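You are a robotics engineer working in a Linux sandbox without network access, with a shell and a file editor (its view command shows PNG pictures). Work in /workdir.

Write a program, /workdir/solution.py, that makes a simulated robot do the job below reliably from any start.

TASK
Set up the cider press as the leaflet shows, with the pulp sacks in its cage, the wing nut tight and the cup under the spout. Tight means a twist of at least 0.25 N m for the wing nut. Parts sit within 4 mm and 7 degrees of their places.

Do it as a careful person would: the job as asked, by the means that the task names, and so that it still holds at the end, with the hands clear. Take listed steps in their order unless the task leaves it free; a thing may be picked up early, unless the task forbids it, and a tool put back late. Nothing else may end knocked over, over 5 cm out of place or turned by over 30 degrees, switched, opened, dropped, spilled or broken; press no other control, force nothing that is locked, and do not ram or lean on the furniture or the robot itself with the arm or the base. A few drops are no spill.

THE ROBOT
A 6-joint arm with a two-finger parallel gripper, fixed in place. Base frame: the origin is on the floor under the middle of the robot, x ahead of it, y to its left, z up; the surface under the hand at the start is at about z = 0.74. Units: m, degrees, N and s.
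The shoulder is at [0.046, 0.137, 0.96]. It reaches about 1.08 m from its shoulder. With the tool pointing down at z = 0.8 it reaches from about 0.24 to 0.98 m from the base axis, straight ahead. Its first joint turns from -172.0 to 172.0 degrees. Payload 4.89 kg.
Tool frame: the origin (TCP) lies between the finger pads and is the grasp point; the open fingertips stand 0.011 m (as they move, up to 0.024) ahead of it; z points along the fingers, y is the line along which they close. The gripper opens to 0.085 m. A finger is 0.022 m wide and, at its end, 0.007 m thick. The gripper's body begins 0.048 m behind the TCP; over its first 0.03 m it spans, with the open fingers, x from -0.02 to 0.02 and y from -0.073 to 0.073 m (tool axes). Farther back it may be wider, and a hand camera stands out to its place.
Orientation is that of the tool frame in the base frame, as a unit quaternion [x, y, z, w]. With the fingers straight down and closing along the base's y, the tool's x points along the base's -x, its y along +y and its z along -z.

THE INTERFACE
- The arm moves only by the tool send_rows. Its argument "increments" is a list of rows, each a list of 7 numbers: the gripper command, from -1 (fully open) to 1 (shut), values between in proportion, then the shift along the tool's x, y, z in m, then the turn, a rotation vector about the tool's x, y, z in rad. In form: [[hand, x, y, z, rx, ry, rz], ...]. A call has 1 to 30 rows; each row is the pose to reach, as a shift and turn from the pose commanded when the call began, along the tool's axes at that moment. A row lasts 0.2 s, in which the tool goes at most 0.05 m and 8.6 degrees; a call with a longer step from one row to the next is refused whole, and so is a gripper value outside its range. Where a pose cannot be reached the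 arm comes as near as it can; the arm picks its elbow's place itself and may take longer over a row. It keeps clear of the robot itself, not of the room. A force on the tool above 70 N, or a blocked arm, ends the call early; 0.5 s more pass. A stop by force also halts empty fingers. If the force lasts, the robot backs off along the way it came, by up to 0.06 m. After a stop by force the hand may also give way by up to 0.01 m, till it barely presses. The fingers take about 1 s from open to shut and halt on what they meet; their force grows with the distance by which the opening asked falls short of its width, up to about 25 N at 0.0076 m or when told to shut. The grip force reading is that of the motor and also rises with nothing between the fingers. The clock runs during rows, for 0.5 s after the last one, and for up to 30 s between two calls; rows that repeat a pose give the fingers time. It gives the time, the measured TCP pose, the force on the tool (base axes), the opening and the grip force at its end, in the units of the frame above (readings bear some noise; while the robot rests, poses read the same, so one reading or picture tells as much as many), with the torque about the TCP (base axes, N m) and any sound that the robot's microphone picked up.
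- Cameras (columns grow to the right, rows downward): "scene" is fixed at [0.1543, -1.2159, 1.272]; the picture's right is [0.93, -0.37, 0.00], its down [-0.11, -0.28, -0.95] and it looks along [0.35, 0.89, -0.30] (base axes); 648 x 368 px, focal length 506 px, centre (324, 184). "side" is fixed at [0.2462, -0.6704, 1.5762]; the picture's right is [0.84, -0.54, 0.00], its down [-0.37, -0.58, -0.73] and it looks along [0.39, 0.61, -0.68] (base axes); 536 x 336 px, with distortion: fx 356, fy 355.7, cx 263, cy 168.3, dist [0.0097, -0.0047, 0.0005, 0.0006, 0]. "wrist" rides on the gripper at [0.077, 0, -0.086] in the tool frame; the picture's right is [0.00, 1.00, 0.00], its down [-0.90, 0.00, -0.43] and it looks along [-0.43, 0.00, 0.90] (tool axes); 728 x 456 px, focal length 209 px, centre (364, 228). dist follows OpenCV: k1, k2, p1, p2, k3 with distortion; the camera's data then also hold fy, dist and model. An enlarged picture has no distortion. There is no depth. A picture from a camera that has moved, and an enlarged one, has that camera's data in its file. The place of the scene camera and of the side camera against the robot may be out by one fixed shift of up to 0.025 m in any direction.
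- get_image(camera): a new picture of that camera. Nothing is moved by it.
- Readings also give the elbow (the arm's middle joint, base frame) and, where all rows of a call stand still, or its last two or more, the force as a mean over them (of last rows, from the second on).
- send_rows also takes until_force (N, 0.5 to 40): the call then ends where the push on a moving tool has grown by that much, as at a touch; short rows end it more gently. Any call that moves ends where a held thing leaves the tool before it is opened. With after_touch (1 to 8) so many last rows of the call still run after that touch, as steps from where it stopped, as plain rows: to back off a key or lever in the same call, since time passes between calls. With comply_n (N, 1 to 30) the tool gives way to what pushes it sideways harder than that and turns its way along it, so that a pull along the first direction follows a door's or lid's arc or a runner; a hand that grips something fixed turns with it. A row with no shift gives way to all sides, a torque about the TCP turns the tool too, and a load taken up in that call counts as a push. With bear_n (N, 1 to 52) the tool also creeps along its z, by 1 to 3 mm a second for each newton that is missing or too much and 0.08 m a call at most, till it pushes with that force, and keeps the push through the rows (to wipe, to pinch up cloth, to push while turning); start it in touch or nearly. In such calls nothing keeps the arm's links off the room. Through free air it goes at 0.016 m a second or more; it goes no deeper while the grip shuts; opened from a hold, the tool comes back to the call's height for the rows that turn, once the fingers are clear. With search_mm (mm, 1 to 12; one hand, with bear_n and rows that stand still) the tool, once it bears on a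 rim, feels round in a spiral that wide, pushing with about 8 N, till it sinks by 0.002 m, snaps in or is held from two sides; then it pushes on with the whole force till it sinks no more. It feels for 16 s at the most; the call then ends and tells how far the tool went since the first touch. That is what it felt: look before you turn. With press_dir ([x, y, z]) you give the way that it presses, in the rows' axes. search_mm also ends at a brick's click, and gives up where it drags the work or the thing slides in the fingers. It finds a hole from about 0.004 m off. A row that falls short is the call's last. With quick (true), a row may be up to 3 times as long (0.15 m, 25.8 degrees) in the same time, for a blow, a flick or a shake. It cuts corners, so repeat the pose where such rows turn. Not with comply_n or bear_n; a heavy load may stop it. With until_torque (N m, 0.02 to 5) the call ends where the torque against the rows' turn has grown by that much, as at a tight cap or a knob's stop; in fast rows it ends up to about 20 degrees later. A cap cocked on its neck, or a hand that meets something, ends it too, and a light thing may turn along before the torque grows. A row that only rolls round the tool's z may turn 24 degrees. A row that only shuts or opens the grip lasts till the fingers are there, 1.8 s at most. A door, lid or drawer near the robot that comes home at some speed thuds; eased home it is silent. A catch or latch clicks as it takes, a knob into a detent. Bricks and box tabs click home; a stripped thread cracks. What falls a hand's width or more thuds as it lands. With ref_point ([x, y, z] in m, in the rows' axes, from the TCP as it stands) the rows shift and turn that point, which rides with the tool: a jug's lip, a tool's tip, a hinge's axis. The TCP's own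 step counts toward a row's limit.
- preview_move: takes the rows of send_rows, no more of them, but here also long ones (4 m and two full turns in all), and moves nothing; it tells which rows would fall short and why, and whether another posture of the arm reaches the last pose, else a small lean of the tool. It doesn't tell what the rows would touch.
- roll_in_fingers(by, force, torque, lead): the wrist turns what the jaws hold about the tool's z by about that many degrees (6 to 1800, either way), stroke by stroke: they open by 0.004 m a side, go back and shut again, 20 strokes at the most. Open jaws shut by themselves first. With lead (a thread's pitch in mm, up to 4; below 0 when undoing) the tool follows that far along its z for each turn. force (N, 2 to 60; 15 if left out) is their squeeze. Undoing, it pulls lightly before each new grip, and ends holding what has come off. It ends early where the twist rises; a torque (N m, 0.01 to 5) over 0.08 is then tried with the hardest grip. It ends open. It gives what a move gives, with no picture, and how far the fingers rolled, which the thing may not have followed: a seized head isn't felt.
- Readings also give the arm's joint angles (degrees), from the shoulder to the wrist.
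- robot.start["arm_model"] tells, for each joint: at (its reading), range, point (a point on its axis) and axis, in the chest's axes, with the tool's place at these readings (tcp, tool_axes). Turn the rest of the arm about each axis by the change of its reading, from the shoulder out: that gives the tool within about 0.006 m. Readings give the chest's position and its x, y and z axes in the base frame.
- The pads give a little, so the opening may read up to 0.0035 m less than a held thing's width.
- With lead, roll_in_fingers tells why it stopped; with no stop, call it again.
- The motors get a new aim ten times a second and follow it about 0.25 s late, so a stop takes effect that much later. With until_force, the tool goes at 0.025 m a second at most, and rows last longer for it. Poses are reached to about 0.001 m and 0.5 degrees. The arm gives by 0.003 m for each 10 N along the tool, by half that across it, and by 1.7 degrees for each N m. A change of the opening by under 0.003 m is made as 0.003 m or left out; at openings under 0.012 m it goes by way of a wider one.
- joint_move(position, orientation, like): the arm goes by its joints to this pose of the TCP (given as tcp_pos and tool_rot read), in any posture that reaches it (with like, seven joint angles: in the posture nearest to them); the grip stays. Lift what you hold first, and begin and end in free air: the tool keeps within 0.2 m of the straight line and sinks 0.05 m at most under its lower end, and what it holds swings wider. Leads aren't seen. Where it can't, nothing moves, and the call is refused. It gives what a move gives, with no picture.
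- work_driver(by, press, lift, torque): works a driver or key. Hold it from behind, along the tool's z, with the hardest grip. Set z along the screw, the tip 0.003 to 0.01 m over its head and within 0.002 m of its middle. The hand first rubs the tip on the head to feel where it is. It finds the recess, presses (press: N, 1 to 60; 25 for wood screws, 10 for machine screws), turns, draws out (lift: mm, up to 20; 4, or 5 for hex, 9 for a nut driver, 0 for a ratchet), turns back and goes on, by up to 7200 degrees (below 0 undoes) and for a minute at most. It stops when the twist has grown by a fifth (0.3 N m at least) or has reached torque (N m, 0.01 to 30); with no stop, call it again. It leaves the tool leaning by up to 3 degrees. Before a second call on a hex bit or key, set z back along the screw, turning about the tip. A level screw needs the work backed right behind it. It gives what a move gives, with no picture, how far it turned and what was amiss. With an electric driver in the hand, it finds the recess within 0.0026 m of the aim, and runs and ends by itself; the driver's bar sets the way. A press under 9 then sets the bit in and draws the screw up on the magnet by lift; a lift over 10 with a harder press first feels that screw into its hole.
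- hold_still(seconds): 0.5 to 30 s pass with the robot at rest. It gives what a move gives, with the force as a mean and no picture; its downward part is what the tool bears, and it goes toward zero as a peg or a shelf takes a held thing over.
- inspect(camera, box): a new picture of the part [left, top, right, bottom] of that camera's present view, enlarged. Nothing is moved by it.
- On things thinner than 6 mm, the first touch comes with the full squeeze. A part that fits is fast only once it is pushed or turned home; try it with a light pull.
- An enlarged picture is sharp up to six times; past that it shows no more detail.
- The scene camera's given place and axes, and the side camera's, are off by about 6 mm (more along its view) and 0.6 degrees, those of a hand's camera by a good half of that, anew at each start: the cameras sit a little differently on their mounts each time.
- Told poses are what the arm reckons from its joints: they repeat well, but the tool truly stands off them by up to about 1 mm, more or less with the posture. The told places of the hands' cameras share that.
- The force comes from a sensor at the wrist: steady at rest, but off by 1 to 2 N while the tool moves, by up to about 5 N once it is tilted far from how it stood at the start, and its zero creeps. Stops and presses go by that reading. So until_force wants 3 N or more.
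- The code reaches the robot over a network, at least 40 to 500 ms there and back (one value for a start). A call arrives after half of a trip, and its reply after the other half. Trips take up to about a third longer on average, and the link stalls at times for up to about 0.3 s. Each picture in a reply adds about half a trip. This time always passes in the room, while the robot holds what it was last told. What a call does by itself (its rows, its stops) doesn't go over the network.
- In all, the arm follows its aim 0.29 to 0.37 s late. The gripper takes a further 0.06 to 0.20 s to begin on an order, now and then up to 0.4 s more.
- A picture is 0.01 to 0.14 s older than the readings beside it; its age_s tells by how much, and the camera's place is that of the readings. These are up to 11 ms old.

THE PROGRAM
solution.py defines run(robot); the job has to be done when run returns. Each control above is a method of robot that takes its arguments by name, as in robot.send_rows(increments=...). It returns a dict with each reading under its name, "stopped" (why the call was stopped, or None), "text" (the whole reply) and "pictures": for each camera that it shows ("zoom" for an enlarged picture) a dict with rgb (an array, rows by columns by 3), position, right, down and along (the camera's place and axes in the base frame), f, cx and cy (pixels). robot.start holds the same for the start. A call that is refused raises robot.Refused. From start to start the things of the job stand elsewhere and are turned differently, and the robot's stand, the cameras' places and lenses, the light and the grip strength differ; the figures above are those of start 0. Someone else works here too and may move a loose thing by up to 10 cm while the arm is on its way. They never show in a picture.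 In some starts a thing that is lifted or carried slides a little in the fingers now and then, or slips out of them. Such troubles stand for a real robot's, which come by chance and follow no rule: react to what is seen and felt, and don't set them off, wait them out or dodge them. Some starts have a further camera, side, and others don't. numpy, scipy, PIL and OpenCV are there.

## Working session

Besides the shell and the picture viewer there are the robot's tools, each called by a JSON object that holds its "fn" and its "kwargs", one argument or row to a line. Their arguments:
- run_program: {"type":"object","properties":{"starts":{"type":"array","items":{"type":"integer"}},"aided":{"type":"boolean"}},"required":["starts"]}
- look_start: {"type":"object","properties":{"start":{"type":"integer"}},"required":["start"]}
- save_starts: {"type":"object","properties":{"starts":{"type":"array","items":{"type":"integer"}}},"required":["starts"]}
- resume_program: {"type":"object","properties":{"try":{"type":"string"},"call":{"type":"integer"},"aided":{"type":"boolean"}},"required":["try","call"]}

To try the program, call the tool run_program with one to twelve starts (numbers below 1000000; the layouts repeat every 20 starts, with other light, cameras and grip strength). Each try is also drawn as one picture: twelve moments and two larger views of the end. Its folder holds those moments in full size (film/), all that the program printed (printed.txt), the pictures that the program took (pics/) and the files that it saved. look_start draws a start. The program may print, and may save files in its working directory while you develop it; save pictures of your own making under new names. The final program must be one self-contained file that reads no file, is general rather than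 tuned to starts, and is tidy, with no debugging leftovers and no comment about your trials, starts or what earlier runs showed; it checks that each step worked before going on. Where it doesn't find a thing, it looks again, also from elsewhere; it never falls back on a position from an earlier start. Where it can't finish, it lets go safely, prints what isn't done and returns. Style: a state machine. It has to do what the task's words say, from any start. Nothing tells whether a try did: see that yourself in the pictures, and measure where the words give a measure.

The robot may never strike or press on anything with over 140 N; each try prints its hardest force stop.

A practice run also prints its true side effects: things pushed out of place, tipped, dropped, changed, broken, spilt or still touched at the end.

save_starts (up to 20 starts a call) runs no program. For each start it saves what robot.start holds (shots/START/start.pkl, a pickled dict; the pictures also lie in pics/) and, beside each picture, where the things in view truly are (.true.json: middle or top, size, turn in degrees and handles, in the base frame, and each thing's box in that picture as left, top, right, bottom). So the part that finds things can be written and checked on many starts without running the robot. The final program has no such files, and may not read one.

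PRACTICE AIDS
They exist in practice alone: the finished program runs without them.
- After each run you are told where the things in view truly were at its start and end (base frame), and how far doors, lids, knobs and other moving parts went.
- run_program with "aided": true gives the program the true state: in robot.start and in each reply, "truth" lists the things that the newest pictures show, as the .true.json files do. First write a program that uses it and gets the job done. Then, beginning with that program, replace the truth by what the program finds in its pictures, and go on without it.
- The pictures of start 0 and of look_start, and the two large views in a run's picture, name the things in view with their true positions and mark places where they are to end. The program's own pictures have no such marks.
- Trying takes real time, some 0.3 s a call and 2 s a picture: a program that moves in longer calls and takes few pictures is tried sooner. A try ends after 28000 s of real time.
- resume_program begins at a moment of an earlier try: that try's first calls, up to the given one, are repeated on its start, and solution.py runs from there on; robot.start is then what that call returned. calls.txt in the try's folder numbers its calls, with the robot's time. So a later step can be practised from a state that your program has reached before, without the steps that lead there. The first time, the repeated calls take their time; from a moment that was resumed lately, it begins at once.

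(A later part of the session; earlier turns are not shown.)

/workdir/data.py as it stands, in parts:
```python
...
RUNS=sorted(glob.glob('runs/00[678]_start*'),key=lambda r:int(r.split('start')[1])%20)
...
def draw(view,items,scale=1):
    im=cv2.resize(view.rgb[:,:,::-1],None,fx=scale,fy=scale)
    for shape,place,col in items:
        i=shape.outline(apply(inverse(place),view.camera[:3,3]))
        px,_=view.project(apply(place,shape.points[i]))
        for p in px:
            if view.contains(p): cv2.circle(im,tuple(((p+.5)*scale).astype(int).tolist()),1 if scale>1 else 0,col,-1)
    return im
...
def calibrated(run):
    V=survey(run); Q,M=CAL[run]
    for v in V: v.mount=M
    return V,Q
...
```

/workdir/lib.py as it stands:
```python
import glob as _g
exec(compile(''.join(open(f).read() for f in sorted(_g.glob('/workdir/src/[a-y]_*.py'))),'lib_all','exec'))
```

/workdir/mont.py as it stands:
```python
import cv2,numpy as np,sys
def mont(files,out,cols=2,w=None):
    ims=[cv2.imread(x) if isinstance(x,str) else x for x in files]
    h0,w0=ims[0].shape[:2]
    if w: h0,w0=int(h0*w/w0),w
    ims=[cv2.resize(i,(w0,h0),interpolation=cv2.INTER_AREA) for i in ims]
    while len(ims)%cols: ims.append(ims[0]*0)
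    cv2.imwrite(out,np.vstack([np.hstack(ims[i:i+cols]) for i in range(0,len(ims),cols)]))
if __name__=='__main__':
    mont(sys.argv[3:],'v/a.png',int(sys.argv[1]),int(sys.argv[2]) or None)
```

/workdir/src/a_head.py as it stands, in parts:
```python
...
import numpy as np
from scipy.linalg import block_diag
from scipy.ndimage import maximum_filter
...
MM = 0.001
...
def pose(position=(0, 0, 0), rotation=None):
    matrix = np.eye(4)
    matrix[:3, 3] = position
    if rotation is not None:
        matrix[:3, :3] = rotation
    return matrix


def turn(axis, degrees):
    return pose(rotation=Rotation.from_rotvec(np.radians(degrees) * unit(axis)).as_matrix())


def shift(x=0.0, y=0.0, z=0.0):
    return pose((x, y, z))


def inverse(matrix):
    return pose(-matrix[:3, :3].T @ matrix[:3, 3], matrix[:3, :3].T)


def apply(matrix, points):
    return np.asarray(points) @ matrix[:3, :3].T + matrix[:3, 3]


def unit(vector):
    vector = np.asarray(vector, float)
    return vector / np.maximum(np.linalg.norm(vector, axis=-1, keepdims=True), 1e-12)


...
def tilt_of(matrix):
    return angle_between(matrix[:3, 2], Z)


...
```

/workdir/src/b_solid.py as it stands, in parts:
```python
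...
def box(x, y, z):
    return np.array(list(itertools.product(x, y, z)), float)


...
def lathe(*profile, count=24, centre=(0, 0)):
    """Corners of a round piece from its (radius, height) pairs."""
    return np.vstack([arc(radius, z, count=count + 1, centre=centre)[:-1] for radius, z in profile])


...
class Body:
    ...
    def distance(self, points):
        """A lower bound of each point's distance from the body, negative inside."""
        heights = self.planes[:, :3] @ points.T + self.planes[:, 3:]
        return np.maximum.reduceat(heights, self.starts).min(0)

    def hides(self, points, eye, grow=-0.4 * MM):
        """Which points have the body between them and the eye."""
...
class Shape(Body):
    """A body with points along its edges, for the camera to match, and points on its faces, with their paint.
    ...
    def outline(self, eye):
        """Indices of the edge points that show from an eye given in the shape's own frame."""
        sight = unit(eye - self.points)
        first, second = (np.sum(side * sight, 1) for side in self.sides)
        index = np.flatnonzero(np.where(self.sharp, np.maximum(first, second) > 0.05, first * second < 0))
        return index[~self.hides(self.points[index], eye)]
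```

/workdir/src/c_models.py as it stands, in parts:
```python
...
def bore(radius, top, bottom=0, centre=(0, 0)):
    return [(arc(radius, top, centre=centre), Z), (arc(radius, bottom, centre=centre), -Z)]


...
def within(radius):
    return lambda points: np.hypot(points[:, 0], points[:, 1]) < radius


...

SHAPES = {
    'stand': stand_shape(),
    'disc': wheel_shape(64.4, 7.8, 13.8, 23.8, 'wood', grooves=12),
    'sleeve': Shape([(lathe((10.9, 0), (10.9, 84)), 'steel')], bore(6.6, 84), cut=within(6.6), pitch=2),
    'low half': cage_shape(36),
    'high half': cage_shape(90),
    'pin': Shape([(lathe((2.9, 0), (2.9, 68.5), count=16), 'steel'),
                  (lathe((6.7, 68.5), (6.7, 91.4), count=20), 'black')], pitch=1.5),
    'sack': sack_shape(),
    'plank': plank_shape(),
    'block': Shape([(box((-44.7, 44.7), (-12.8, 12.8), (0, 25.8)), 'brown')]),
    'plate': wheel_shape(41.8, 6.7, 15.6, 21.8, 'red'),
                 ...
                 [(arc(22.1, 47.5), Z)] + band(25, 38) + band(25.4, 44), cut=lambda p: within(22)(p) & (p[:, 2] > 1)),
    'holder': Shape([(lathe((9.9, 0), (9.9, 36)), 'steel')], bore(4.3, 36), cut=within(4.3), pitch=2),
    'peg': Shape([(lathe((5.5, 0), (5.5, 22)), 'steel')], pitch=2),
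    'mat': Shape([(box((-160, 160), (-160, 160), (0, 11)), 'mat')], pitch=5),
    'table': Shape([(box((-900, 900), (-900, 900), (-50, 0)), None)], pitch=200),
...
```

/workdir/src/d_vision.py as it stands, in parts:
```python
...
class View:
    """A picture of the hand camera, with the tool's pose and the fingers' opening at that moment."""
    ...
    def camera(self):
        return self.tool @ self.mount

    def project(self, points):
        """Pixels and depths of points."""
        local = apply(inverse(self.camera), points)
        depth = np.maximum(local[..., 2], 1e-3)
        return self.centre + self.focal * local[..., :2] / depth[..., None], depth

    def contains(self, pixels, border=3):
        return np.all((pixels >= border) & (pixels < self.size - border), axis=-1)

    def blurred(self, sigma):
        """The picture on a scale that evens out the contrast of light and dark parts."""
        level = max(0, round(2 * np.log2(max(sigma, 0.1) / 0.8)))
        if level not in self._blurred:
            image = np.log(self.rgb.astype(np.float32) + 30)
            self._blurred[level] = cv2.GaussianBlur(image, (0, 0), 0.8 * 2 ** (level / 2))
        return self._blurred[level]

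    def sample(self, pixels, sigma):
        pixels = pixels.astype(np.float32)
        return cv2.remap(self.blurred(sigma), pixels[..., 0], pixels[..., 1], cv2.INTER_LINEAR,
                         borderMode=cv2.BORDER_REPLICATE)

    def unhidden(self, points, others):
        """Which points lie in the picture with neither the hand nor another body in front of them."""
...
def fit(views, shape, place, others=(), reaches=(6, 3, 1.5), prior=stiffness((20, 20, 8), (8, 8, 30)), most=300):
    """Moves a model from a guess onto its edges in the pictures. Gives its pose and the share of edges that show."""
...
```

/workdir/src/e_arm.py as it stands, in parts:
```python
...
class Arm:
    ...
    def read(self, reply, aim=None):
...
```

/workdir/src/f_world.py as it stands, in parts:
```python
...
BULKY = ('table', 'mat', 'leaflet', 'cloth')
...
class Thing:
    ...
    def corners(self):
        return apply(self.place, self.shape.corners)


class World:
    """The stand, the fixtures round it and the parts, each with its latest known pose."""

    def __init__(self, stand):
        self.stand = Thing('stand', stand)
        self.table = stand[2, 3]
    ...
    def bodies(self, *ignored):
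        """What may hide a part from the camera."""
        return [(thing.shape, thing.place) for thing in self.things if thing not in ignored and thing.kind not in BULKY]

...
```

View /workdir/v/a.png

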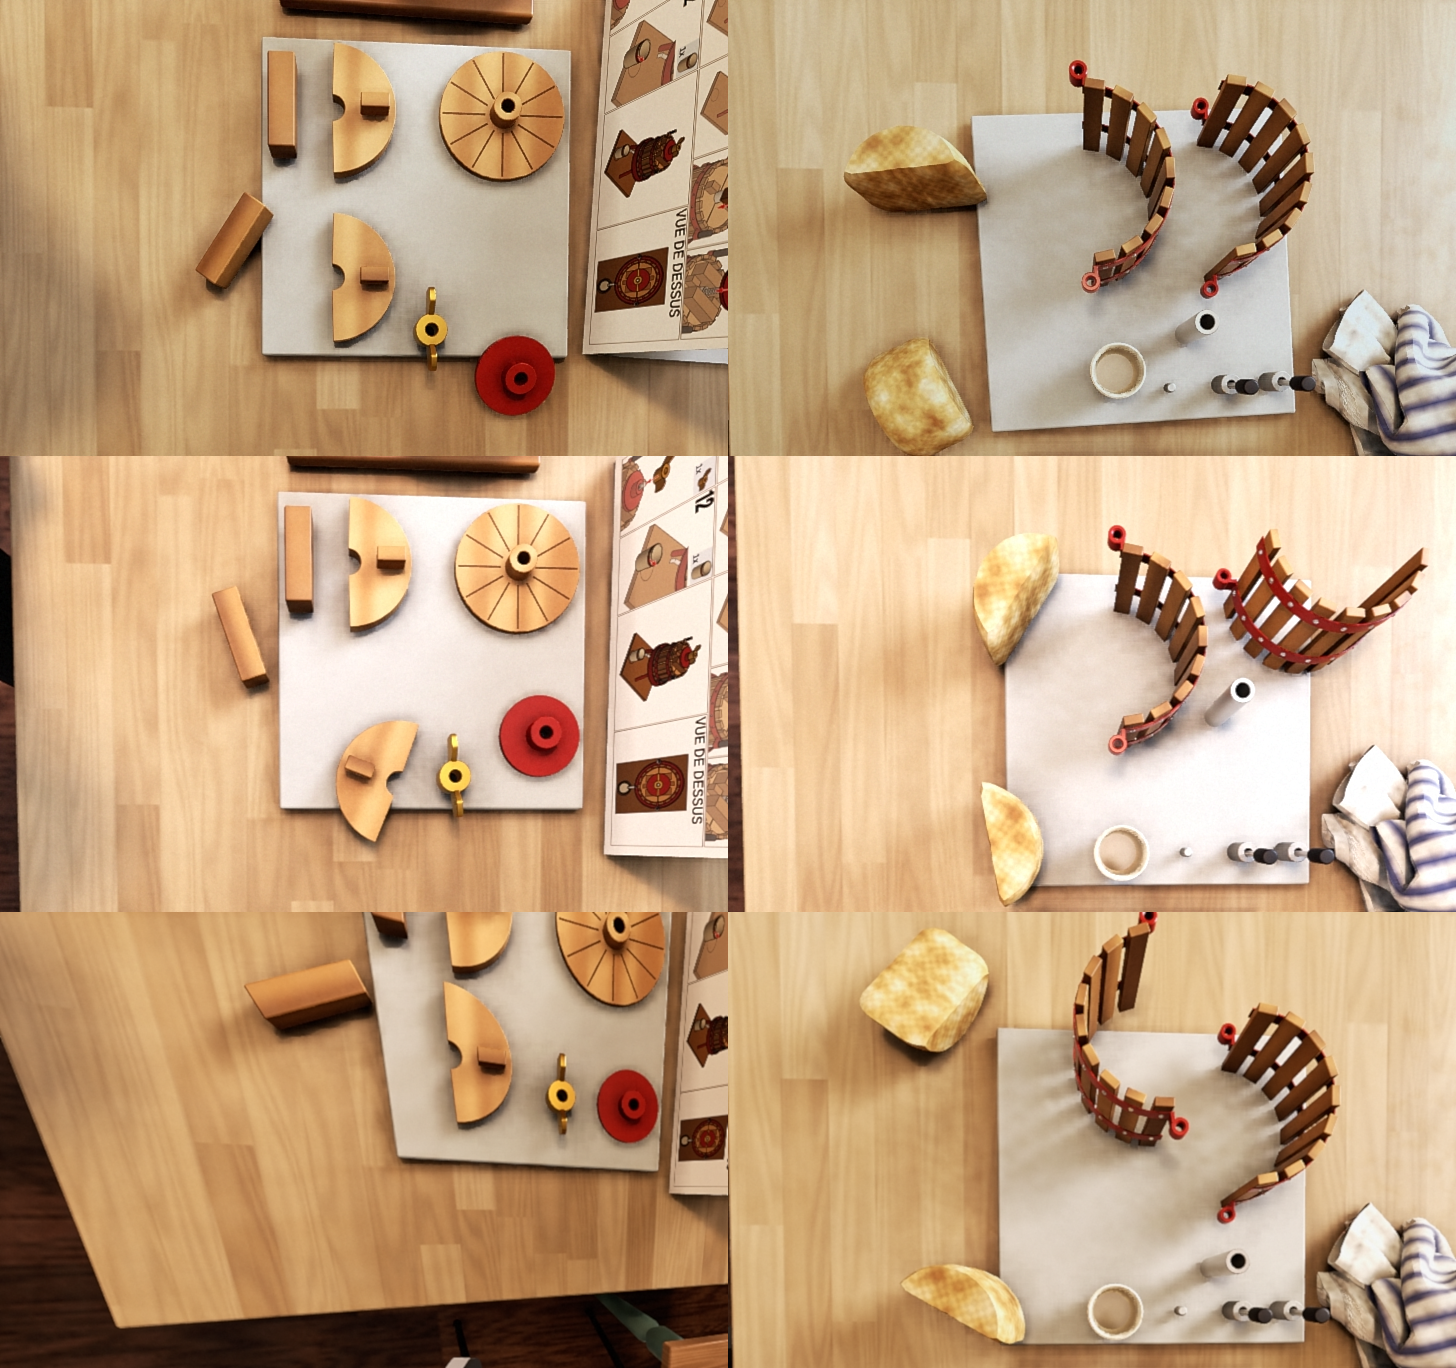

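```bash
cd /workdir && cat > t7.py <<'EOF'
from data import *
np.set_printoptions(precision=2,suppress=True,linewidth=160)
GT=pickle.load(open('gt.pkl','rb'))
import collections
S=collections.defaultdict(list)
def colours(v,shape,P,others):
    eye=apply(inverse(P),v.camera[:3,3])
    i=np.flatnonzero(np.sum(unit(eye-shape.skin)*shape.skin_normals,1)>.35)
    i=i[~shape.hides(shape.skin[i],eye)]
    i=i[v.unhidden(apply(P,shape.skin[i]),others)]
    if not len(i): return np.zeros((0,3)),shape.paints[i]
    return v.sample(v.project(apply(P,shape.skin[i]))[0][None],1)[0],shape.paints[i]
for run in RUNS:
    V,Q=calibrated(run)
    for n,P,sc,x in GT[run]:
        vs=V[6:9] if P[1,3]<Q[1,3] else V[9:12]
        others=[(SHAPES[m],R) for m,R,_,_ in GT[run] if R is not P]
        r=[colours(v,SHAPES[n],P,others) for v in vs]
        c=np.vstack([a for a,b in r]); p=np.concatenate([b for a,b in r])
        for k in set(p): S[n,k].append(c[p==k])
    for nm,pt in (('mat',(0,.29,.011)),('table',(-.3,-.45,0)),('table2',(-.3,0,0))):
        pts=apply(Q,np.array(pt)+np.random.uniform(-1,1,(300,3))*(.05,.05,0))
        for v in V[6:12]:
            px=v.project(pts)[0]; px=px[v.contains(px)]
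            if len(px): S[nm,''].append(v.sample(px[None],1)[0])
for k,v in S.items():
    f=lambda c:np.c_[c[:,1],c[:,0]-c[:,1],c[:,1]-c[:,2]]
    m=np.array([np.median(f(c),0) for c in v]); a=f(np.vstack(v))
    print(f'{k[0]:10}{k[1]:6}','medians',m.min(0),m.max(0),' pts 10/90',np.percentile(a,10,0),np.percentile(a,90,0))
EOF
timeout 500 python3 -u t7.py
```

```text
sack      sack   medians [5.12 0.11 0.33] [5.53 0.28 0.51]  pts 10/90 [4.77 0.08 0.26] [5.55 0.37 0.57]
pin       steel  medians [4.81 0.03 0.03] [5.32 0.16 0.17]  pts 10/90 [4.69 0.06 0.05] [5.36 0.2  0.23]
pin       black  medians [3.85 0.08 0.01] [4.49 0.22 0.2 ]  pts 10/90 [3.69 0.1  0.03] [4.7  0.27 0.26]
cup       cream  medians [5.02 0.06 0.07] [5.37 0.19 0.22]  pts 10/90 [4.87 0.05 0.07] [5.51 0.22 0.24]
disc      wood   medians [4.94 0.2  0.31] [5.39 0.38 0.54]  pts 10/90 [4.83 0.18 0.31] [5.41 0.42 0.53]
plank     wood   medians [4.92 0.15 0.31] [5.44 0.37 0.53]  pts 10/90 [4.72 0.17 0.3 ] [5.44 0.41 0.5 ]
high half brown  medians [4.13 0.34 0.32] [4.63 0.49 0.43]  pts 10/90 [4.04 0.26 0.22] [5.01 0.48 0.48]
high half red    medians [4.11 0.68 0.06] [4.56 0.96 0.18]  pts 10/90 [3.94 0.44 0.07] [4.92 1.04 0.23]
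low half  brown  medians [4.18 0.37 0.32] [4.71 0.52 0.47]  pts 10/90 [4.04 0.25 0.2 ] [4.99 0.53 0.51]
low half  red    medians [4.08 0.51 0.02] [4.6  0.94 0.18]  pts 10/90 [3.93 0.41 0.04] [4.89 1.04 0.19]
block     brown  medians [4.69 0.23 0.32] [5.3  0.44 0.52]  pts 10/90 [4.47 0.26 0.32] [5.26 0.44 0.5 ]
sleeve    steel  medians [4.88 0.04 0.03] [5.31 0.16 0.16]  pts 10/90 [4.95 0.05 0.05] [5.39 0.16 0.17]
plate     red    medians [3.67 1.07 0.1 ] [4.3  1.3  0.23]  pts 10/90 [3.64 0.95 0.08] [4.29 1.36 0.23]
nut       brass  medians [4.37 0.26 0.59] [4.97 0.41 0.72]  pts 10/90 [4.33 0.18 0.41] [5.29 0.42 0.79]
mat              medians [4.53 0.05 0.05] [5.58 0.31 0.29]  pts 10/90 [4.24 0.05 0.06] [5.5  0.42 0.37]
table            medians [4.95 0.13 0.21] [5.46 0.29 0.38]  pts 10/90 [5.02 0.16 0.24] [5.37 0.28 0.36]
```

```bash
cd /workdir && python3 - <<'EOF'
import re
s=open('src/c_models.py').read()
s=s.replace("(0, 25.8)), 'brown')])","(0, 25.8)), 'wood')])")
s=s.replace("""    'peg': Shape([(lathe((5.5, 0), (5.5, 22)), 'steel')], pitch=2),\n""","")
open('src/c_models.py','w').write(s)
EOF
cat > src/g_find.py <<'EOF'


# ---------------------------------------------------------------------------------------------------------------
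# Searching the table
# ---------------------------------------------------------------------------------------------------------------

CELL, TILE, DIRECTIONS = 3 * MM, 40, 8
MAT_TOP = 11 * MM

# Each paint's brightness, redness and yellowness, on the scale of View.blurred, and how far they may stray.
PAINTS = {'wood': ((5.1, 0.31, 0.43), (0.5, 0.14, 0.12)), 'sack': ((5.25, 0.21, 0.43), (0.5, 0.14, 0.13)),
          'brown': ((4.45, 0.42, 0.38), (0.5, 0.16, 0.16)), 'red': ((4.1, 1.05, 0.15), (0.6, 0.4, 0.15)),
          'brass': ((4.8, 0.32, 0.66), (0.6, 0.16, 0.18)), 'steel': ((5.05, 0.1, 0.1), (0.6, 0.12, 0.12)),
          'cream': ((5.2, 0.13, 0.15), (0.5, 0.12, 0.12)), 'black': ((3.9, 0.15, 0.12), (0.55, 0.2, 0.2))}


def likeness(colours, paint):
    red, green, blue = np.moveaxis(colours, -1, 0)
    usual, stray = PAINTS[paint]
    return np.exp(-0.5 * np.sum(((np.stack([green, red - green, green - blue], -1) - usual) / stray) ** 2, -1))


def paint_match(views, shape, place, others=()):
    """How well the pictures show a model's paints where they should, from 0 to 1."""
    colours, paints = [np.zeros((0, 3))], [shape.paints[:0]]
    for view in views:
        eye = apply(inverse(place), view.camera[:3, 3])
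        index = np.flatnonzero(np.sum(unit(eye - shape.skin) * shape.skin_normals, 1) > 0.35)
        index = index[::1 + len(index) // 500]
        index = index[~shape.hides(shape.skin[index], eye)]
        index = index[view.unhidden(apply(place, shape.skin[index]), others)]
        if len(index):
            colours.append(view.sample(view.project(apply(place, shape.skin[index]))[0][None], 1)[0])
            paints.append(shape.paints[index])
    colours, paints = np.vstack(colours), np.concatenate(paints)
    shares = [likeness(colours[paints == paint], paint).mean() for paint in PAINTS if np.sum(paints == paint) > 3]
    return np.prod(shares) ** (1 / len(shares)) if shares else 0.0


def edge_maps(view, scale):
    """For each direction, how near each pixel lies to a clear edge that faces that way, beyond mere chance."""
    image = view.blurred(0.6 * MM / scale)
    dx, dy = (cv2.Sobel(image, cv2.CV_32F, *order) / 4 for order in ((1, 0), (0, 1)))
    xx, yy, xy = (dx * dx).sum(2), (dy * dy).sum(2), (dx * dy).sum(2)
    facing, slope = 0.5 * np.arctan2(2 * xy, xx - yy), np.hypot(xx - yy, 2 * xy) ** 0.5
    rows, columns = np.indices(slope.shape, np.float32)
    ahead, behind = (cv2.remap(slope, columns + side * np.cos(facing), rows + side * np.sin(facing), cv2.INTER_LINEAR)
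                     for side in (1, -1))
    strength = (slope >= ahead) * (slope > behind) * slope ** 2 / (slope ** 2 + 0.08 ** 2)
    brush = cv2.getStructuringElement(cv2.MORPH_ELLIPSE, (2 * round(2.5 * MM / scale) + 1,) * 2)
    maps = []
    for direction in np.arange(DIRECTIONS) * np.pi / DIRECTIONS:
        near = cv2.dilate(strength * np.cos(facing - np.float32(direction)) ** 12, brush)
        maps.append(cv2.GaussianBlur(near, (0, 0), 1.5 * MM / scale) - 0.6 * cv2.blur(near, (round(0.03 / scale),) * 2))
    return (120 * np.array(maps)).astype(np.int8)


@functools.cache
def rough_outline(kind, direction):
    index = SHAPES[kind].outline(SHAPES[kind].middle + 0.4 * unit(direction))
    return index[np.linspace(0, len(index) - 1, 64).astype(int)]


class Sweep:
    """Tries a model at every cell of a patch of the table, against the edges in several pictures."""

    BORDER, LEVELS = 36, 62

    def __init__(self, views, corners, floor):
        self.views, self.low = views, np.r_[corners.min(0)[:2], floor]
        self.tiles = np.ceil(np.ptp(corners, axis=0)[:2] / CELL / TILE).astype(int)
        x, y = (np.arange(-self.BORDER, count * TILE + self.BORDER) for count in self.tiles)
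        cells = np.stack(np.meshgrid(x, y, 0, indexing='ij'), -1)[:, :, 0] * CELL + self.low
        self.windows = []
        for view in views:
            maps = edge_maps(view, view.project(corners.mean(0))[1] / view.focal)
            volume = np.zeros((DIRECTIONS, self.LEVELS, len(x), len(y)), np.int8)
            for level in range(self.LEVELS):
                pixels = view.project(cells + level * CELL * Z)[0].round().astype(int)
                inside = view.contains(pixels)
                volume[:, level, inside] = maps[:, pixels[inside][:, 1], pixels[inside][:, 0]]
            self.windows.append(sliding_window_view(volume, (TILE, TILE), axis=(2, 3)))

    def scores(self, kind, place):
        """The match at each cell, for a pose that has the model's middle over the origin and the floor at z = 0."""
        shape, total = SHAPES[kind], np.zeros((self.tiles[0], TILE, self.tiles[1], TILE), np.int16)
        tiles = np.array(list(np.ndindex(*self.tiles)))
        centres = self.low + np.c_[tiles + 0.5, np.zeros(len(tiles))] * TILE * CELL
        for view, windows in zip(self.views, self.windows):
            sights = unit(view.camera[:3, 3] - centres - apply(place, shape.middle)) @ place[:3, :3]
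            index = np.array([rough_outline(kind, tuple(sight)) for sight in np.round(5 * sights)])
            points, tangents = apply(place, shape.points[index]), shape.tangents[index] @ place[:3, :3].T
            along = view.project(centres[:, None] + points + MM * tangents)[0] - view.project(centres[:, None] + points)[0]
            facing = np.round(np.arctan2(along[..., 0], -along[..., 1]) * DIRECTIONS / np.pi).astype(int) % DIRECTIONS
            for (i, j), directions, (x, y, z) in zip(tiles, facing, np.round(points / CELL).astype(int).swapaxes(1, 2)):
                total[i, :, j] += windows[directions, z, x + self.BORDER + i * TILE, y + self.BORDER + j * TILE].sum(
                    0, dtype=np.int16)
        return total.reshape(self.tiles * TILE)

    def guesses(self, kind, places, taken, count):
        """The best poses among those given, at cells that are apart and not within one of the things taken."""
        scores = np.array([self.scores(kind, place) for place in places])
        best, which = scores.max(0), scores.argmax(0)
        peaks = np.argwhere(best == maximum_filter(best, 7))
        found = []
        for i, j in peaks[np.argsort(-best[tuple(peaks.T)])][:8 * count]:
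            place = shift(*self.low + (i * CELL, j * CELL, 0)) @ places[which[i, j]]
            if len(found) < count and not any(thing.overlaps(SHAPES[kind], place) for thing in taken):
                found.append(place)
        return found


def resting(kind, attitude, height=0.0):
    """The pose in which a part, turned so, has its middle over the origin and its lowest point at a height."""
    shape = SHAPES[kind]
    return shift(*-apply(attitude, shape.middle)[:2], height - apply(attitude, shape.corners)[:, 2].min()) @ attitude


def usual_poses(kind):
    period = 360 // SYMMETRY[kind]
    return [resting(kind, turn(Z, yaw), height) for yaw in range(0, period, 10) for height in (0, MAT_TOP)]


def tilted_poses(kind):
    period = 360 // SYMMETRY[kind]
    return [resting(kind, turn(turn(Z, bearing)[:3, 0], 10) @ turn(Z, yaw))
            for yaw in range(0, period, 10) for bearing in range(0, 360, 60)]


def fallen_poses(kind):
    return [resting(kind, turn(Z, yaw) @ attitude, height)
            for attitude in FALLEN[kind] for yaw in range(0, 360, 10) for height in (0, MAT_TOP)]


SYMMETRY = {'disc': 12, 'sleeve': 36, 'low half': 1, 'high half': 1, 'pin': 36, 'sack': 1, 'plank': 1, 'block': 2,
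            'plate': 36, 'nut': 2, 'cup': 36}
FALLEN = {kind: [] for kind in SYMMETRY}
FALLEN['sack'] = [turn(Y, -90), turn(Y, 90)]
EOF
sed -i 's/^from scipy.linalg import block_diag/from numpy.lib.stride_tricks import sliding_window_view\nfrom scipy.linalg import block_diag/' src/a_head.py
python3 - <<'EOF'
s=open('/workdir/src/f_world.py').read()
s=s.replace('''        return apply(self.place, self.shape.corners)
''','''        return apply(self.place, self.shape.corners)

    def overlaps(self, shape, place):
        """Whether a body would lie partly inside this thing."""
        if np.linalg.norm(self.middle - apply(place, shape.middle)) > self.shape.radius + shape.radius:
            return False
        return np.mean(self.shape.distance(apply(inverse(self.place) @ place, shape.skin[::5])) < 0.5 * MM) > 0.15
''')
open('/workdir/src/f_world.py','w').write(s)
EOF
cat > t8.py <<'EOF'
from data import *
import sys
np.set_printoptions(precision=2,suppress=True,linewidth=200)
GT=pickle.load(open('gt.pkl','rb'))
out={}
for run in RUNS[int(sys.argv[1])::2]:
    V,Q=calibrated(run)
    for side,vs in ((-1,V[6:9]),(1,V[9:12])):
        t=time.time()
        sw=Sweep(vs,apply(Q@shift(-.02,.29*side),box((-.33,.23),(-.22,.22),(0,))),Q[2,3]); t1=time.time()
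        gts=[(n,P) for n,P,sc,x in GT[run] if (P[1,3]-Q[1,3])*side>0]
        line=''
        for kind in dict.fromkeys(n for n,P in gts):
            res=[]
            for gi,poses in enumerate((usual_poses,tilted_poses,fallen_poses)):
                if not poses(kind): continue
                for r,g in enumerate(sw.guesses(kind,poses(kind),[],6)):
                    P,sup=fit(vs,SHAPES[kind],g,most=150)
                    col=paint_match(vs,SHAPES[kind],P)
                    d=min(np.linalg.norm(apply(P,SHAPES[kind].middle)-apply(R,SHAPES[kind].middle)) for n,R in gts if n==kind)
                    res.append((gi,r,sup,col,d,P))
            out[run,kind]=res
        print(run,side,round(t1-t,1),round(time.time()-t1,1),flush=True)
pickle.dump(out,open(f'/tmp/det{sys.argv[1]}.pkl','wb'))
EOF
export OMP_NUM_THREADS=1 OPENBLAS_NUM_THREADS=1; (timeout 570 python3 -u t8.py 0 > /tmp/o0 2>&1 & timeout 570 python3 -u t8.py 1 > /tmp/o1 2>&1; wait); tail -n 8 /tmp/o0
```

```text
runs/008_start33 -1 1.4 3.0
runs/008_start33 1 1.4 6.4
runs/006_start15 -1 1.5 3.2
runs/006_start15 1 1.4 6.2
runs/008_start37 -1 1.5 3.6
runs/008_start37 1 1.5 6.3
runs/008_start39 -1 1.4 3.1
runs/008_start39 1 1.4 5.9
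```

```bash
cd /workdir && cat > t9.py <<'EOF'
from data import *
np.set_printoptions(precision=2,suppress=True,linewidth=200)
GT=pickle.load(open('gt.pkl','rb'))
out={**pickle.load(open('/tmp/det0.pkl','rb')),**pickle.load(open('/tmp/det1.pkl','rb'))}
for kind in SYMMETRY:
    T=[];F=[];miss=[];ranks=[]
    for run in RUNS:
        res=out[run,kind]
        for n,R,sc,x in GT[run]:
            if n!=kind: continue
            m=SHAPES[kind].middle
            c=[r for r in res if np.linalg.norm(apply(r[5],m)-apply(R,m))<(.005 if kind!='pin' else .012)]
            if not c: miss.append((run[-7:],x['tilt'])); continue
            b=max(c,key=lambda r:r[2]*r[3]); T.append(b[2:4]); ranks.append(min((r[0],r[1]) for r in c))
        F+=[r[2:5] for r in res if r[4]>.02]
    T=np.array(T);F=np.array(F); F=F[np.argsort(-F[:,0]*F[:,1])]
    print(kind,'miss',miss,'worst rank',sorted(ranks)[-3:],'\n   true sup',np.percentile(T[:,0],[0,10,50]),'col',np.percentile(T[:,1],[0,10,50]),'prod',np.sort(T[:,0]*T[:,1])[:3],'\n   false',F[:4].round(2).tolist(), 'maxsup',F[:,0].max().round(2))
EOF
python3 t9.py
```

```text
disc miss [] worst rank [(0, 0), (0, 0), (0, 0)] 
   true sup [0.54 0.58 0.66] col [0.4  0.52 0.68] prod [0.27 0.27 0.29] 
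   false [[0.18, 0.52, 0.26], [0.19, 0.48, 0.17], [0.17, 0.53, 0.17], [0.17, 0.52, 0.17]] maxsup 0.21
sleeve miss [] worst rank [(0, 0), (0, 0), (0, 0)] 
   true sup [0.35 0.42 0.51] col [0.62 0.74 0.83] prod [0.28 0.3  0.31] 
   false [[0.3, 0.77, 0.19], [0.38, 0.27, 0.13], [0.31, 0.31, 0.1], [0.32, 0.28, 0.08]] maxsup 0.42
low half miss [] worst rank [(0, 3), (0, 4), (1, 0)] 
   true sup [0.22 0.37 0.49] col [0.37 0.46 0.57] prod [0.1  0.17 0.18] 
   false [[0.55, 0.21, 0.12], [0.44, 0.24, 0.15], [0.55, 0.18, 0.12], [0.49, 0.2, 0.13]] maxsup 0.56
high half miss [] worst rank [(0, 1), (0, 2), (0, 3)] 
   true sup [0.35 0.43 0.52] col [0.5  0.52 0.59] prod [0.2  0.21 0.25] 
   false [[0.39, 0.21, 0.12], [0.39, 0.21, 0.12], [0.32, 0.24, 0.15], [0.33, 0.23, 0.12]] maxsup 0.58
pin miss [('_start0', 2), ('start22', 2), ('start22', 2), ('start26', 2), ('start26', 2), ('_start7', 2), ('_start7', 2), ('_start9', 2), ('_start9', 2), ('start30', 2), ('start30', 2), ('start32', 2), ('start33', 2), ('start38', 2), ('start39', 2)] worst rank [(0, 5), (1, 2), (1, 3)] 
   true sup [0.24 0.28 0.31] col [0.61 0.64 0.72] prod [0.15 0.17 0.21] 
   false [[0.25, 0.63, 0.02], [0.25, 0.58, 0.23], [0.29, 0.48, 0.24], [0.24, 0.56, 0.19]] maxsup 0.54
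sack miss [] worst rank [(2, 0), (2, 0), (2, 0)] 
   true sup [0.32 0.37 0.46] col [0.4  0.48 0.58] prod [0.14 0.19 0.19] 
   false [[0.28, 0.57, 0.03], [0.27, 0.58, 0.03], [0.24, 0.6, 0.03], [0.23, 0.59, 0.03]] maxsup 0.37
plank miss [] worst rank [(0, 2), (0, 4), (0, 5)] 
   true sup [0.41 0.52 0.58] col [0.33 0.46 0.64] prod [0.14 0.22 0.23] 
   false [[0.5, 0.7, 0.08], [0.47, 0.72, 0.11], [0.48, 0.69, 0.12], [0.44, 0.76, 0.11]] maxsup 0.5
block miss [] worst rank [(0, 1), (0, 2), (0, 3)] 
   true sup [0.46 0.54 0.62] col [0.43 0.53 0.67] prod [0.26 0.28 0.29] 
   false [[0.39, 0.73, 0.37], [0.35, 0.74, 0.31], [0.34, 0.73, 0.31], [0.36, 0.62, 0.31]] maxsup 0.43
plate miss [] worst rank [(0, 0), (0, 0), (0, 0)] 
   true sup [0.46 0.5  0.61] col [0.59 0.65 0.7 ] prod [0.28 0.32 0.33] 
   false [[0.18, 0.19, 0.16], [0.16, 0.2, 0.14], [0.17, 0.18, 0.14], [0.17, 0.19, 0.16]] maxsup 0.26
nut miss [] worst rank [(0, 0), (0, 0), (0, 0)] 
   true sup [0.36 0.39 0.49] col [0.52 0.54 0.58] prod [0.19 0.2  0.22] 
   false [[0.28, 0.42, 0.18], [0.27, 0.45, 0.18], [0.27, 0.42, 0.18], [0.25, 0.45, 0.18]] maxsup 0.32
cup miss [] worst rank [(0, 0), (0, 0), (0, 0)] 
   true sup [0.3  0.37 0.41] col [0.54 0.62 0.7 ] prod [0.22 0.24 0.25] 
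   false [[0.19, 0.71, 0.27], [0.16, 0.73, 0.28], [0.15, 0.77, 0.24], [0.16, 0.72, 0.26]] maxsup 0.2
```

```bash
cd /workdir && python3 - <<'EOF'
s=open('src/c_models.py').read()
s=s.replace("""    'pin': Shape([(lathe((2.9, 0), (2.9, 68.5), count=16), 'steel'),
                  (lathe((6.7, 68.5), (6.7, 91.4), count=20), 'black')], pitch=1.5),
""","""    'pin': Shape(PIN, pitch=1.5),
    'housed pin': Shape(PIN + HOLDER, bore(4.3, 35)[:1], pitch=1.5),
""")
s=s.replace("""    'holder': Shape([(lathe((9.9, 0), (9.9, 36)), 'steel')], bore(4.3, 36), cut=within(4.3), pitch=2),
""","""    'holder': Shape(HOLDER, cut=within(4.3), pitch=2),
""")
s=s.replace("SHAPES = {","""PIN = [(lathe((2.9, 0), (2.9, 68.5), count=16), 'steel'), (lathe((6.7, 68.5), (6.7, 91.4), count=20), 'black')]
HOLDER = [(lathe((9.9, -1), (9.9, 35)), 'steel')]
SHAPES = {""")
open('src/c_models.py','w').write(s)
s=open('src/g_find.py').read()
s=s[:s.index('def usual_poses')]
s+='''def resting_poses(kind):
    """The poses in which a part may lie on the table or a mat: as usual, tilted over a mat's edge, or fallen."""
    yaws = [turn(Z, yaw) for yaw in range(0, 360, 10)]
    distinct = yaws[:len(yaws) // SYMMETRY[kind]]
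    tilts = [turn(yaw[:3, 0], 10) for yaw in yaws[::6]]
    groups = [[resting(kind, yaw, height) for yaw in distinct for height in (0, MAT_TOP)],
              [resting(kind, tilt @ yaw) for yaw in distinct for tilt in tilts]]
    return groups + [[resting(kind, yaw @ attitude, height) for yaw in yaws for height in (0, MAT_TOP)]
                     for attitude in FALLEN.get(kind, ())]


def recognition(views, kind, place, others, **options):
    """Fits a model. Gives its pose and a score from its edges and its paint, 0.1 or less where it is not there."""
    place, support = fit(views, SHAPES[kind], place, others, **options)
    return place, support * paint_match(views, SHAPES[kind], place, others) ** 0.5


def find_part(kind, sweeps, world):
    """The best match for a part where nothing else is known to lie: its score and its pose."""
    taken = [thing for thing in world.things if thing.kind not in BULKY]
    best = 0, None
    for sweep, places in itertools.product(sweeps, resting_poses(kind)):
        for guess in sweep.guesses(kind, places, taken, 4):
            place, score = recognition(sweep.views, kind, guess, world.bodies(), most=150)
            if score > best[0] and not any(thing.overlaps(SHAPES[kind], place) for thing in taken):
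                best = score, place
    return best


# The kinds of parts, the most distinct first, and in how many turns about its own axis each looks the same.
SYMMETRY = {'disc': 12, 'plate': 36, 'high half': 1, 'low half': 1, 'plank': 1, 'sack': 1, 'nut': 2, 'cup': 36,
            'block': 2, 'housed pin': 36, 'sleeve': 36, 'pin': 36}
FALLEN = {'sack': [turn(Y, -90), turn(Y, 90)]}
'''
open('src/g_find.py','w').write(s)
EOF
cat > t8.py <<'EOF'
from data import *
import sys
np.set_printoptions(precision=2,suppress=True,linewidth=200)
GT=pickle.load(open('gt.pkl','rb'))
for run in RUNS[int(sys.argv[1])::2]:
    V,Q=calibrated(run); t=time.time(); W=World(Q)
    sw=[Sweep(vs,apply(Q@shift(-.02,.29*side),box((-.33,.23),(-.22,.22),(0,))),Q[2,3]) for side,vs in ((-1,V[6:9]),(1,V[9:12]))]
    line=''
    for kind in list(SYMMETRY)[:-1]:
        gts=[(P,x) for n,P,sc,x in GT[run] if n==kind.replace('housed ','')]
        for _ in gts:
            sc,P=find_part(kind,sw,W); th=Thing(kind,P); W.things.append(th)
            R,x=min(gts,key=lambda g:np.linalg.norm(th.middle-g[1]['centre']))
            d=np.linalg.norm(th.middle-x['centre'])/MM
            line+=f"{kind[:4]} {sc*100:.0f}"+(f" !{d:.0f}mm" if d>6 else '')+(f" !tilt{tilt_of(P):.0f}/{x['tilt']}" if abs(min(tilt_of(P),180-tilt_of(P))-x['tilt'])>5 else '')+' '
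    line+='| extra '+' '.join(f"{k[:4]} {find_part(k,sw,W)[0]*100:.0f}" for k in SYMMETRY if k[:3] not in('dis','pla','low'))
    print(run[-7:],round(time.time()-t),line,flush=True)
EOF
export OMP_NUM_THREADS=1 OPENBLAS_NUM_THREADS=1; (timeout 570 python3 -u t8.py 0 > /tmp/o0 2>&1 & timeout 570 python3 -u t8.py 1 > /tmp/o1 2>&1; wait); cat /tmp/o0 /tmp/o1
```

```text
_start0 44 disc 61 plat 50 high 44 low  41 plan 49 plan 48 sack 37 sack 32 nut 41 cup 39 bloc 58 bloc 48 hous 39 hous 38 slee 52 | extra high 5 sack 23 nut 7 cup 13 bloc 24 hous 14 slee 13 pin 22
start22 45 disc 43 plat 58 high 38 low  32 plan 44 plan 38 sack 39 sack 35 nut 39 cup 39 bloc 49 bloc 42 hous 32 hous 31 slee 44 | extra high 5 sack 19 nut 5 cup 15 bloc 21 hous 22 slee 23 pin 22
_start5 50 disc 63 plat 60 high 50 low  14 !14mm plan 47 plan 43 sack 44 sack 36 nut 46 cup 33 bloc 55 bloc 41 hous 49 hous 49 slee 60 | extra high 8 sack 19 nut 6 cup 14 bloc 23 hous 10 slee 18 pin 19
_start7 47 disc 53 plat 44 high 35 low  37 plan 46 plan 45 sack 29 sack 28 nut 32 cup 36 !tilt6/0 bloc 65 bloc 42 hous 38 hous 35 slee 37 | extra high 5 sack 22 nut 7 cup 14 bloc 25 hous 12 slee 10 pin 19
_start9 45 disc 39 plat 36 high 26 low  23 plan 40 plan 34 sack 36 sack 22 nut 26 cup 30 bloc 45 !324mm !tilt37/0 bloc 40 hous 29 hous 26 slee 32 | extra high 4 sack 19 nut 6 cup 12 bloc 36 hous 22 slee 11 pin 18
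start31 44 disc 54 plat 56 high 49 low  47 plan 51 plan 50 sack 46 sack 44 nut 44 cup 39 bloc 51 bloc 42 hous 46 hous 40 slee 52 | extra high 6 sack 23 nut 7 cup 12 bloc 28 hous 20 slee 23 pin 30
start33 41 disc 53 plat 45 high 41 low  44 plan 41 plan 39 sack 37 sack 30 nut 38 cup 35 bloc 57 bloc 53 hous 44 hous 43 slee 53 | extra high 7 sack 26 nut 6 cup 10 bloc 29 hous 15 slee 15 pin 20
start15 46 disc 59 plat 58 high 47 low  46 plan 52 plan 50 sack 43 sack 40 nut 42 cup 41 bloc 60 bloc 55 hous 45 hous 39 slee 51 | extra high 7 sack 22 nut 7 cup 12 bloc 32 hous 21 slee 18 pin 28
start37 44 disc 47 plat 52 high 41 low  38 plan 45 plan 40 sack 36 sack 30 nut 37 cup 38 bloc 55 bloc 41 hous 36 hous 32 slee 44 | extra high 7 sack 22 nut 10 cup 12 bloc 36 hous 14 slee 24 pin 19
start39 43 disc 59 plat 52 high 37 low  31 plan 52 plan 50 sack 38 sack 37 nut 38 cup 37 bloc 62 bloc 54 hous 41 hous 34 slee 47 | extra high 6 sack 22 nut 7 cup 14 bloc 31 hous 10 slee 22 pin 26
_start1 44 disc 60 plat 51 high 41 low  41 plan 59 plan 53 sack 41 sack 34 nut 41 cup 40 bloc 59 bloc 40 hous 43 hous 40 slee 53 | extra high 5 sack 16 nut 5 cup 16 bloc 35 hous 11 slee 26 pin 28
start23 44 disc 50 plat 55 high 39 low  30 plan 48 plan 35 sack 31 sack 28 nut 36 cup 30 bloc 54 bloc 47 hous 35 hous 33 slee 46 | extra high 7 sack 22 nut 6 cup 12 bloc 21 hous 11 slee 23 pin 17
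start26 50 disc 57 plat 41 high 36 low  40 plan 49 plan 46 sack 30 sack 28 nut 36 cup 33 bloc 60 bloc 52 hous 40 hous 38 slee 43 | extra high 6 sack 23 nut 7 cup 11 bloc 21 hous 10 slee 18 pin 18
start28 49 disc 47 plat 57 high 46 low  40 plan 52 plan 48 sack 37 sack 35 nut 41 cup 35 bloc 58 bloc 44 hous 39 hous 37 slee 48 | extra high 5 sack 17 nut 6 cup 13 bloc 28 hous 11 slee 18 pin 22
start30 50 disc 51 plat 43 high 34 low  37 plan 41 plan 37 sack 31 sack 25 nut 29 cup 37 bloc 54 bloc 52 hous 36 hous 36 slee 48 | extra high 6 sack 22 nut 6 cup 11 bloc 25 hous 13 slee 14 pin 22
start32 43 disc 40 plat 38 high 29 low  28 plan 33 plan 24 sack 30 sack 27 nut 27 cup 25 bloc 49 bloc 48 hous 29 hous 26 slee 37 | extra high 4 sack 20 nut 7 cup 12 bloc 23 hous 9 slee 14 pin 20
start34 41 disc 57 plat 45 high 36 low  28 plan 51 plan 50 sack 34 sack 33 nut 34 cup 31 bloc 65 bloc 51 hous 37 hous 32 slee 46 | extra high 8 sack 16 nut 7 cup 12 bloc 27 hous 14 slee 18 pin 14
start36 45 disc 63 plat 61 high 49 low  51 plan 55 plan 50 sack 49 sack 43 nut 46 cup 42 bloc 57 bloc 47 hous 45 hous 45 slee 55 | extra high 8 sack 22 nut 6 cup 14 bloc 29 hous 22 slee 23 pin 26
start38 41 disc 51 plat 43 high 34 low  36 plan 48 plan 45 sack 34 sack 33 nut 34 cup 35 bloc 50 bloc 44 hous 37 hous 33 slee 41 | extra high 5 sack 18 nut 6 cup 14 bloc 27 hous 14 slee 15 pin 19
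```

```bash
cd /workdir && cat > t10.py <<'EOF'
from data import *
from mont import mont
import sys
GT=pickle.load(open('gt.pkl','rb'))
ims=[]
for run in [r for r in RUNS if r.endswith(('start5','start9'))]:
    V,Q=calibrated(run); W=World(Q)
    sw=[Sweep(vs,apply(Q@shift(-.02,.29*side),box((-.33,.23),(-.22,.22),(0,))),Q[2,3]) for side,vs in ((-1,V[6:9]),(1,V[9:12]))]
    items=[]
    for kind in list(SYMMETRY)[:-1]:
        gts=[(P,x) for n,P,sc,x in GT[run] if n==kind.replace('housed ','')]
        for _ in gts:
            sc,P=find_part(kind,sw,W); th=Thing(kind,P); W.things.append(th); items.append((th.shape,P,(0,255,0)))
    for k in ('sack','block','sleeve','housed pin'): items.append((SHAPES[k],find_part(k,sw,W)[1],(255,0,0)))
    ims+=[draw(V[i],items) for i in ((9,10,11,7) if run.endswith('5') else (7,10))]
mont(ims,'v/a.png',2)
EOF
timeout 500 python3 t10.py
```

```text
(no output)
```

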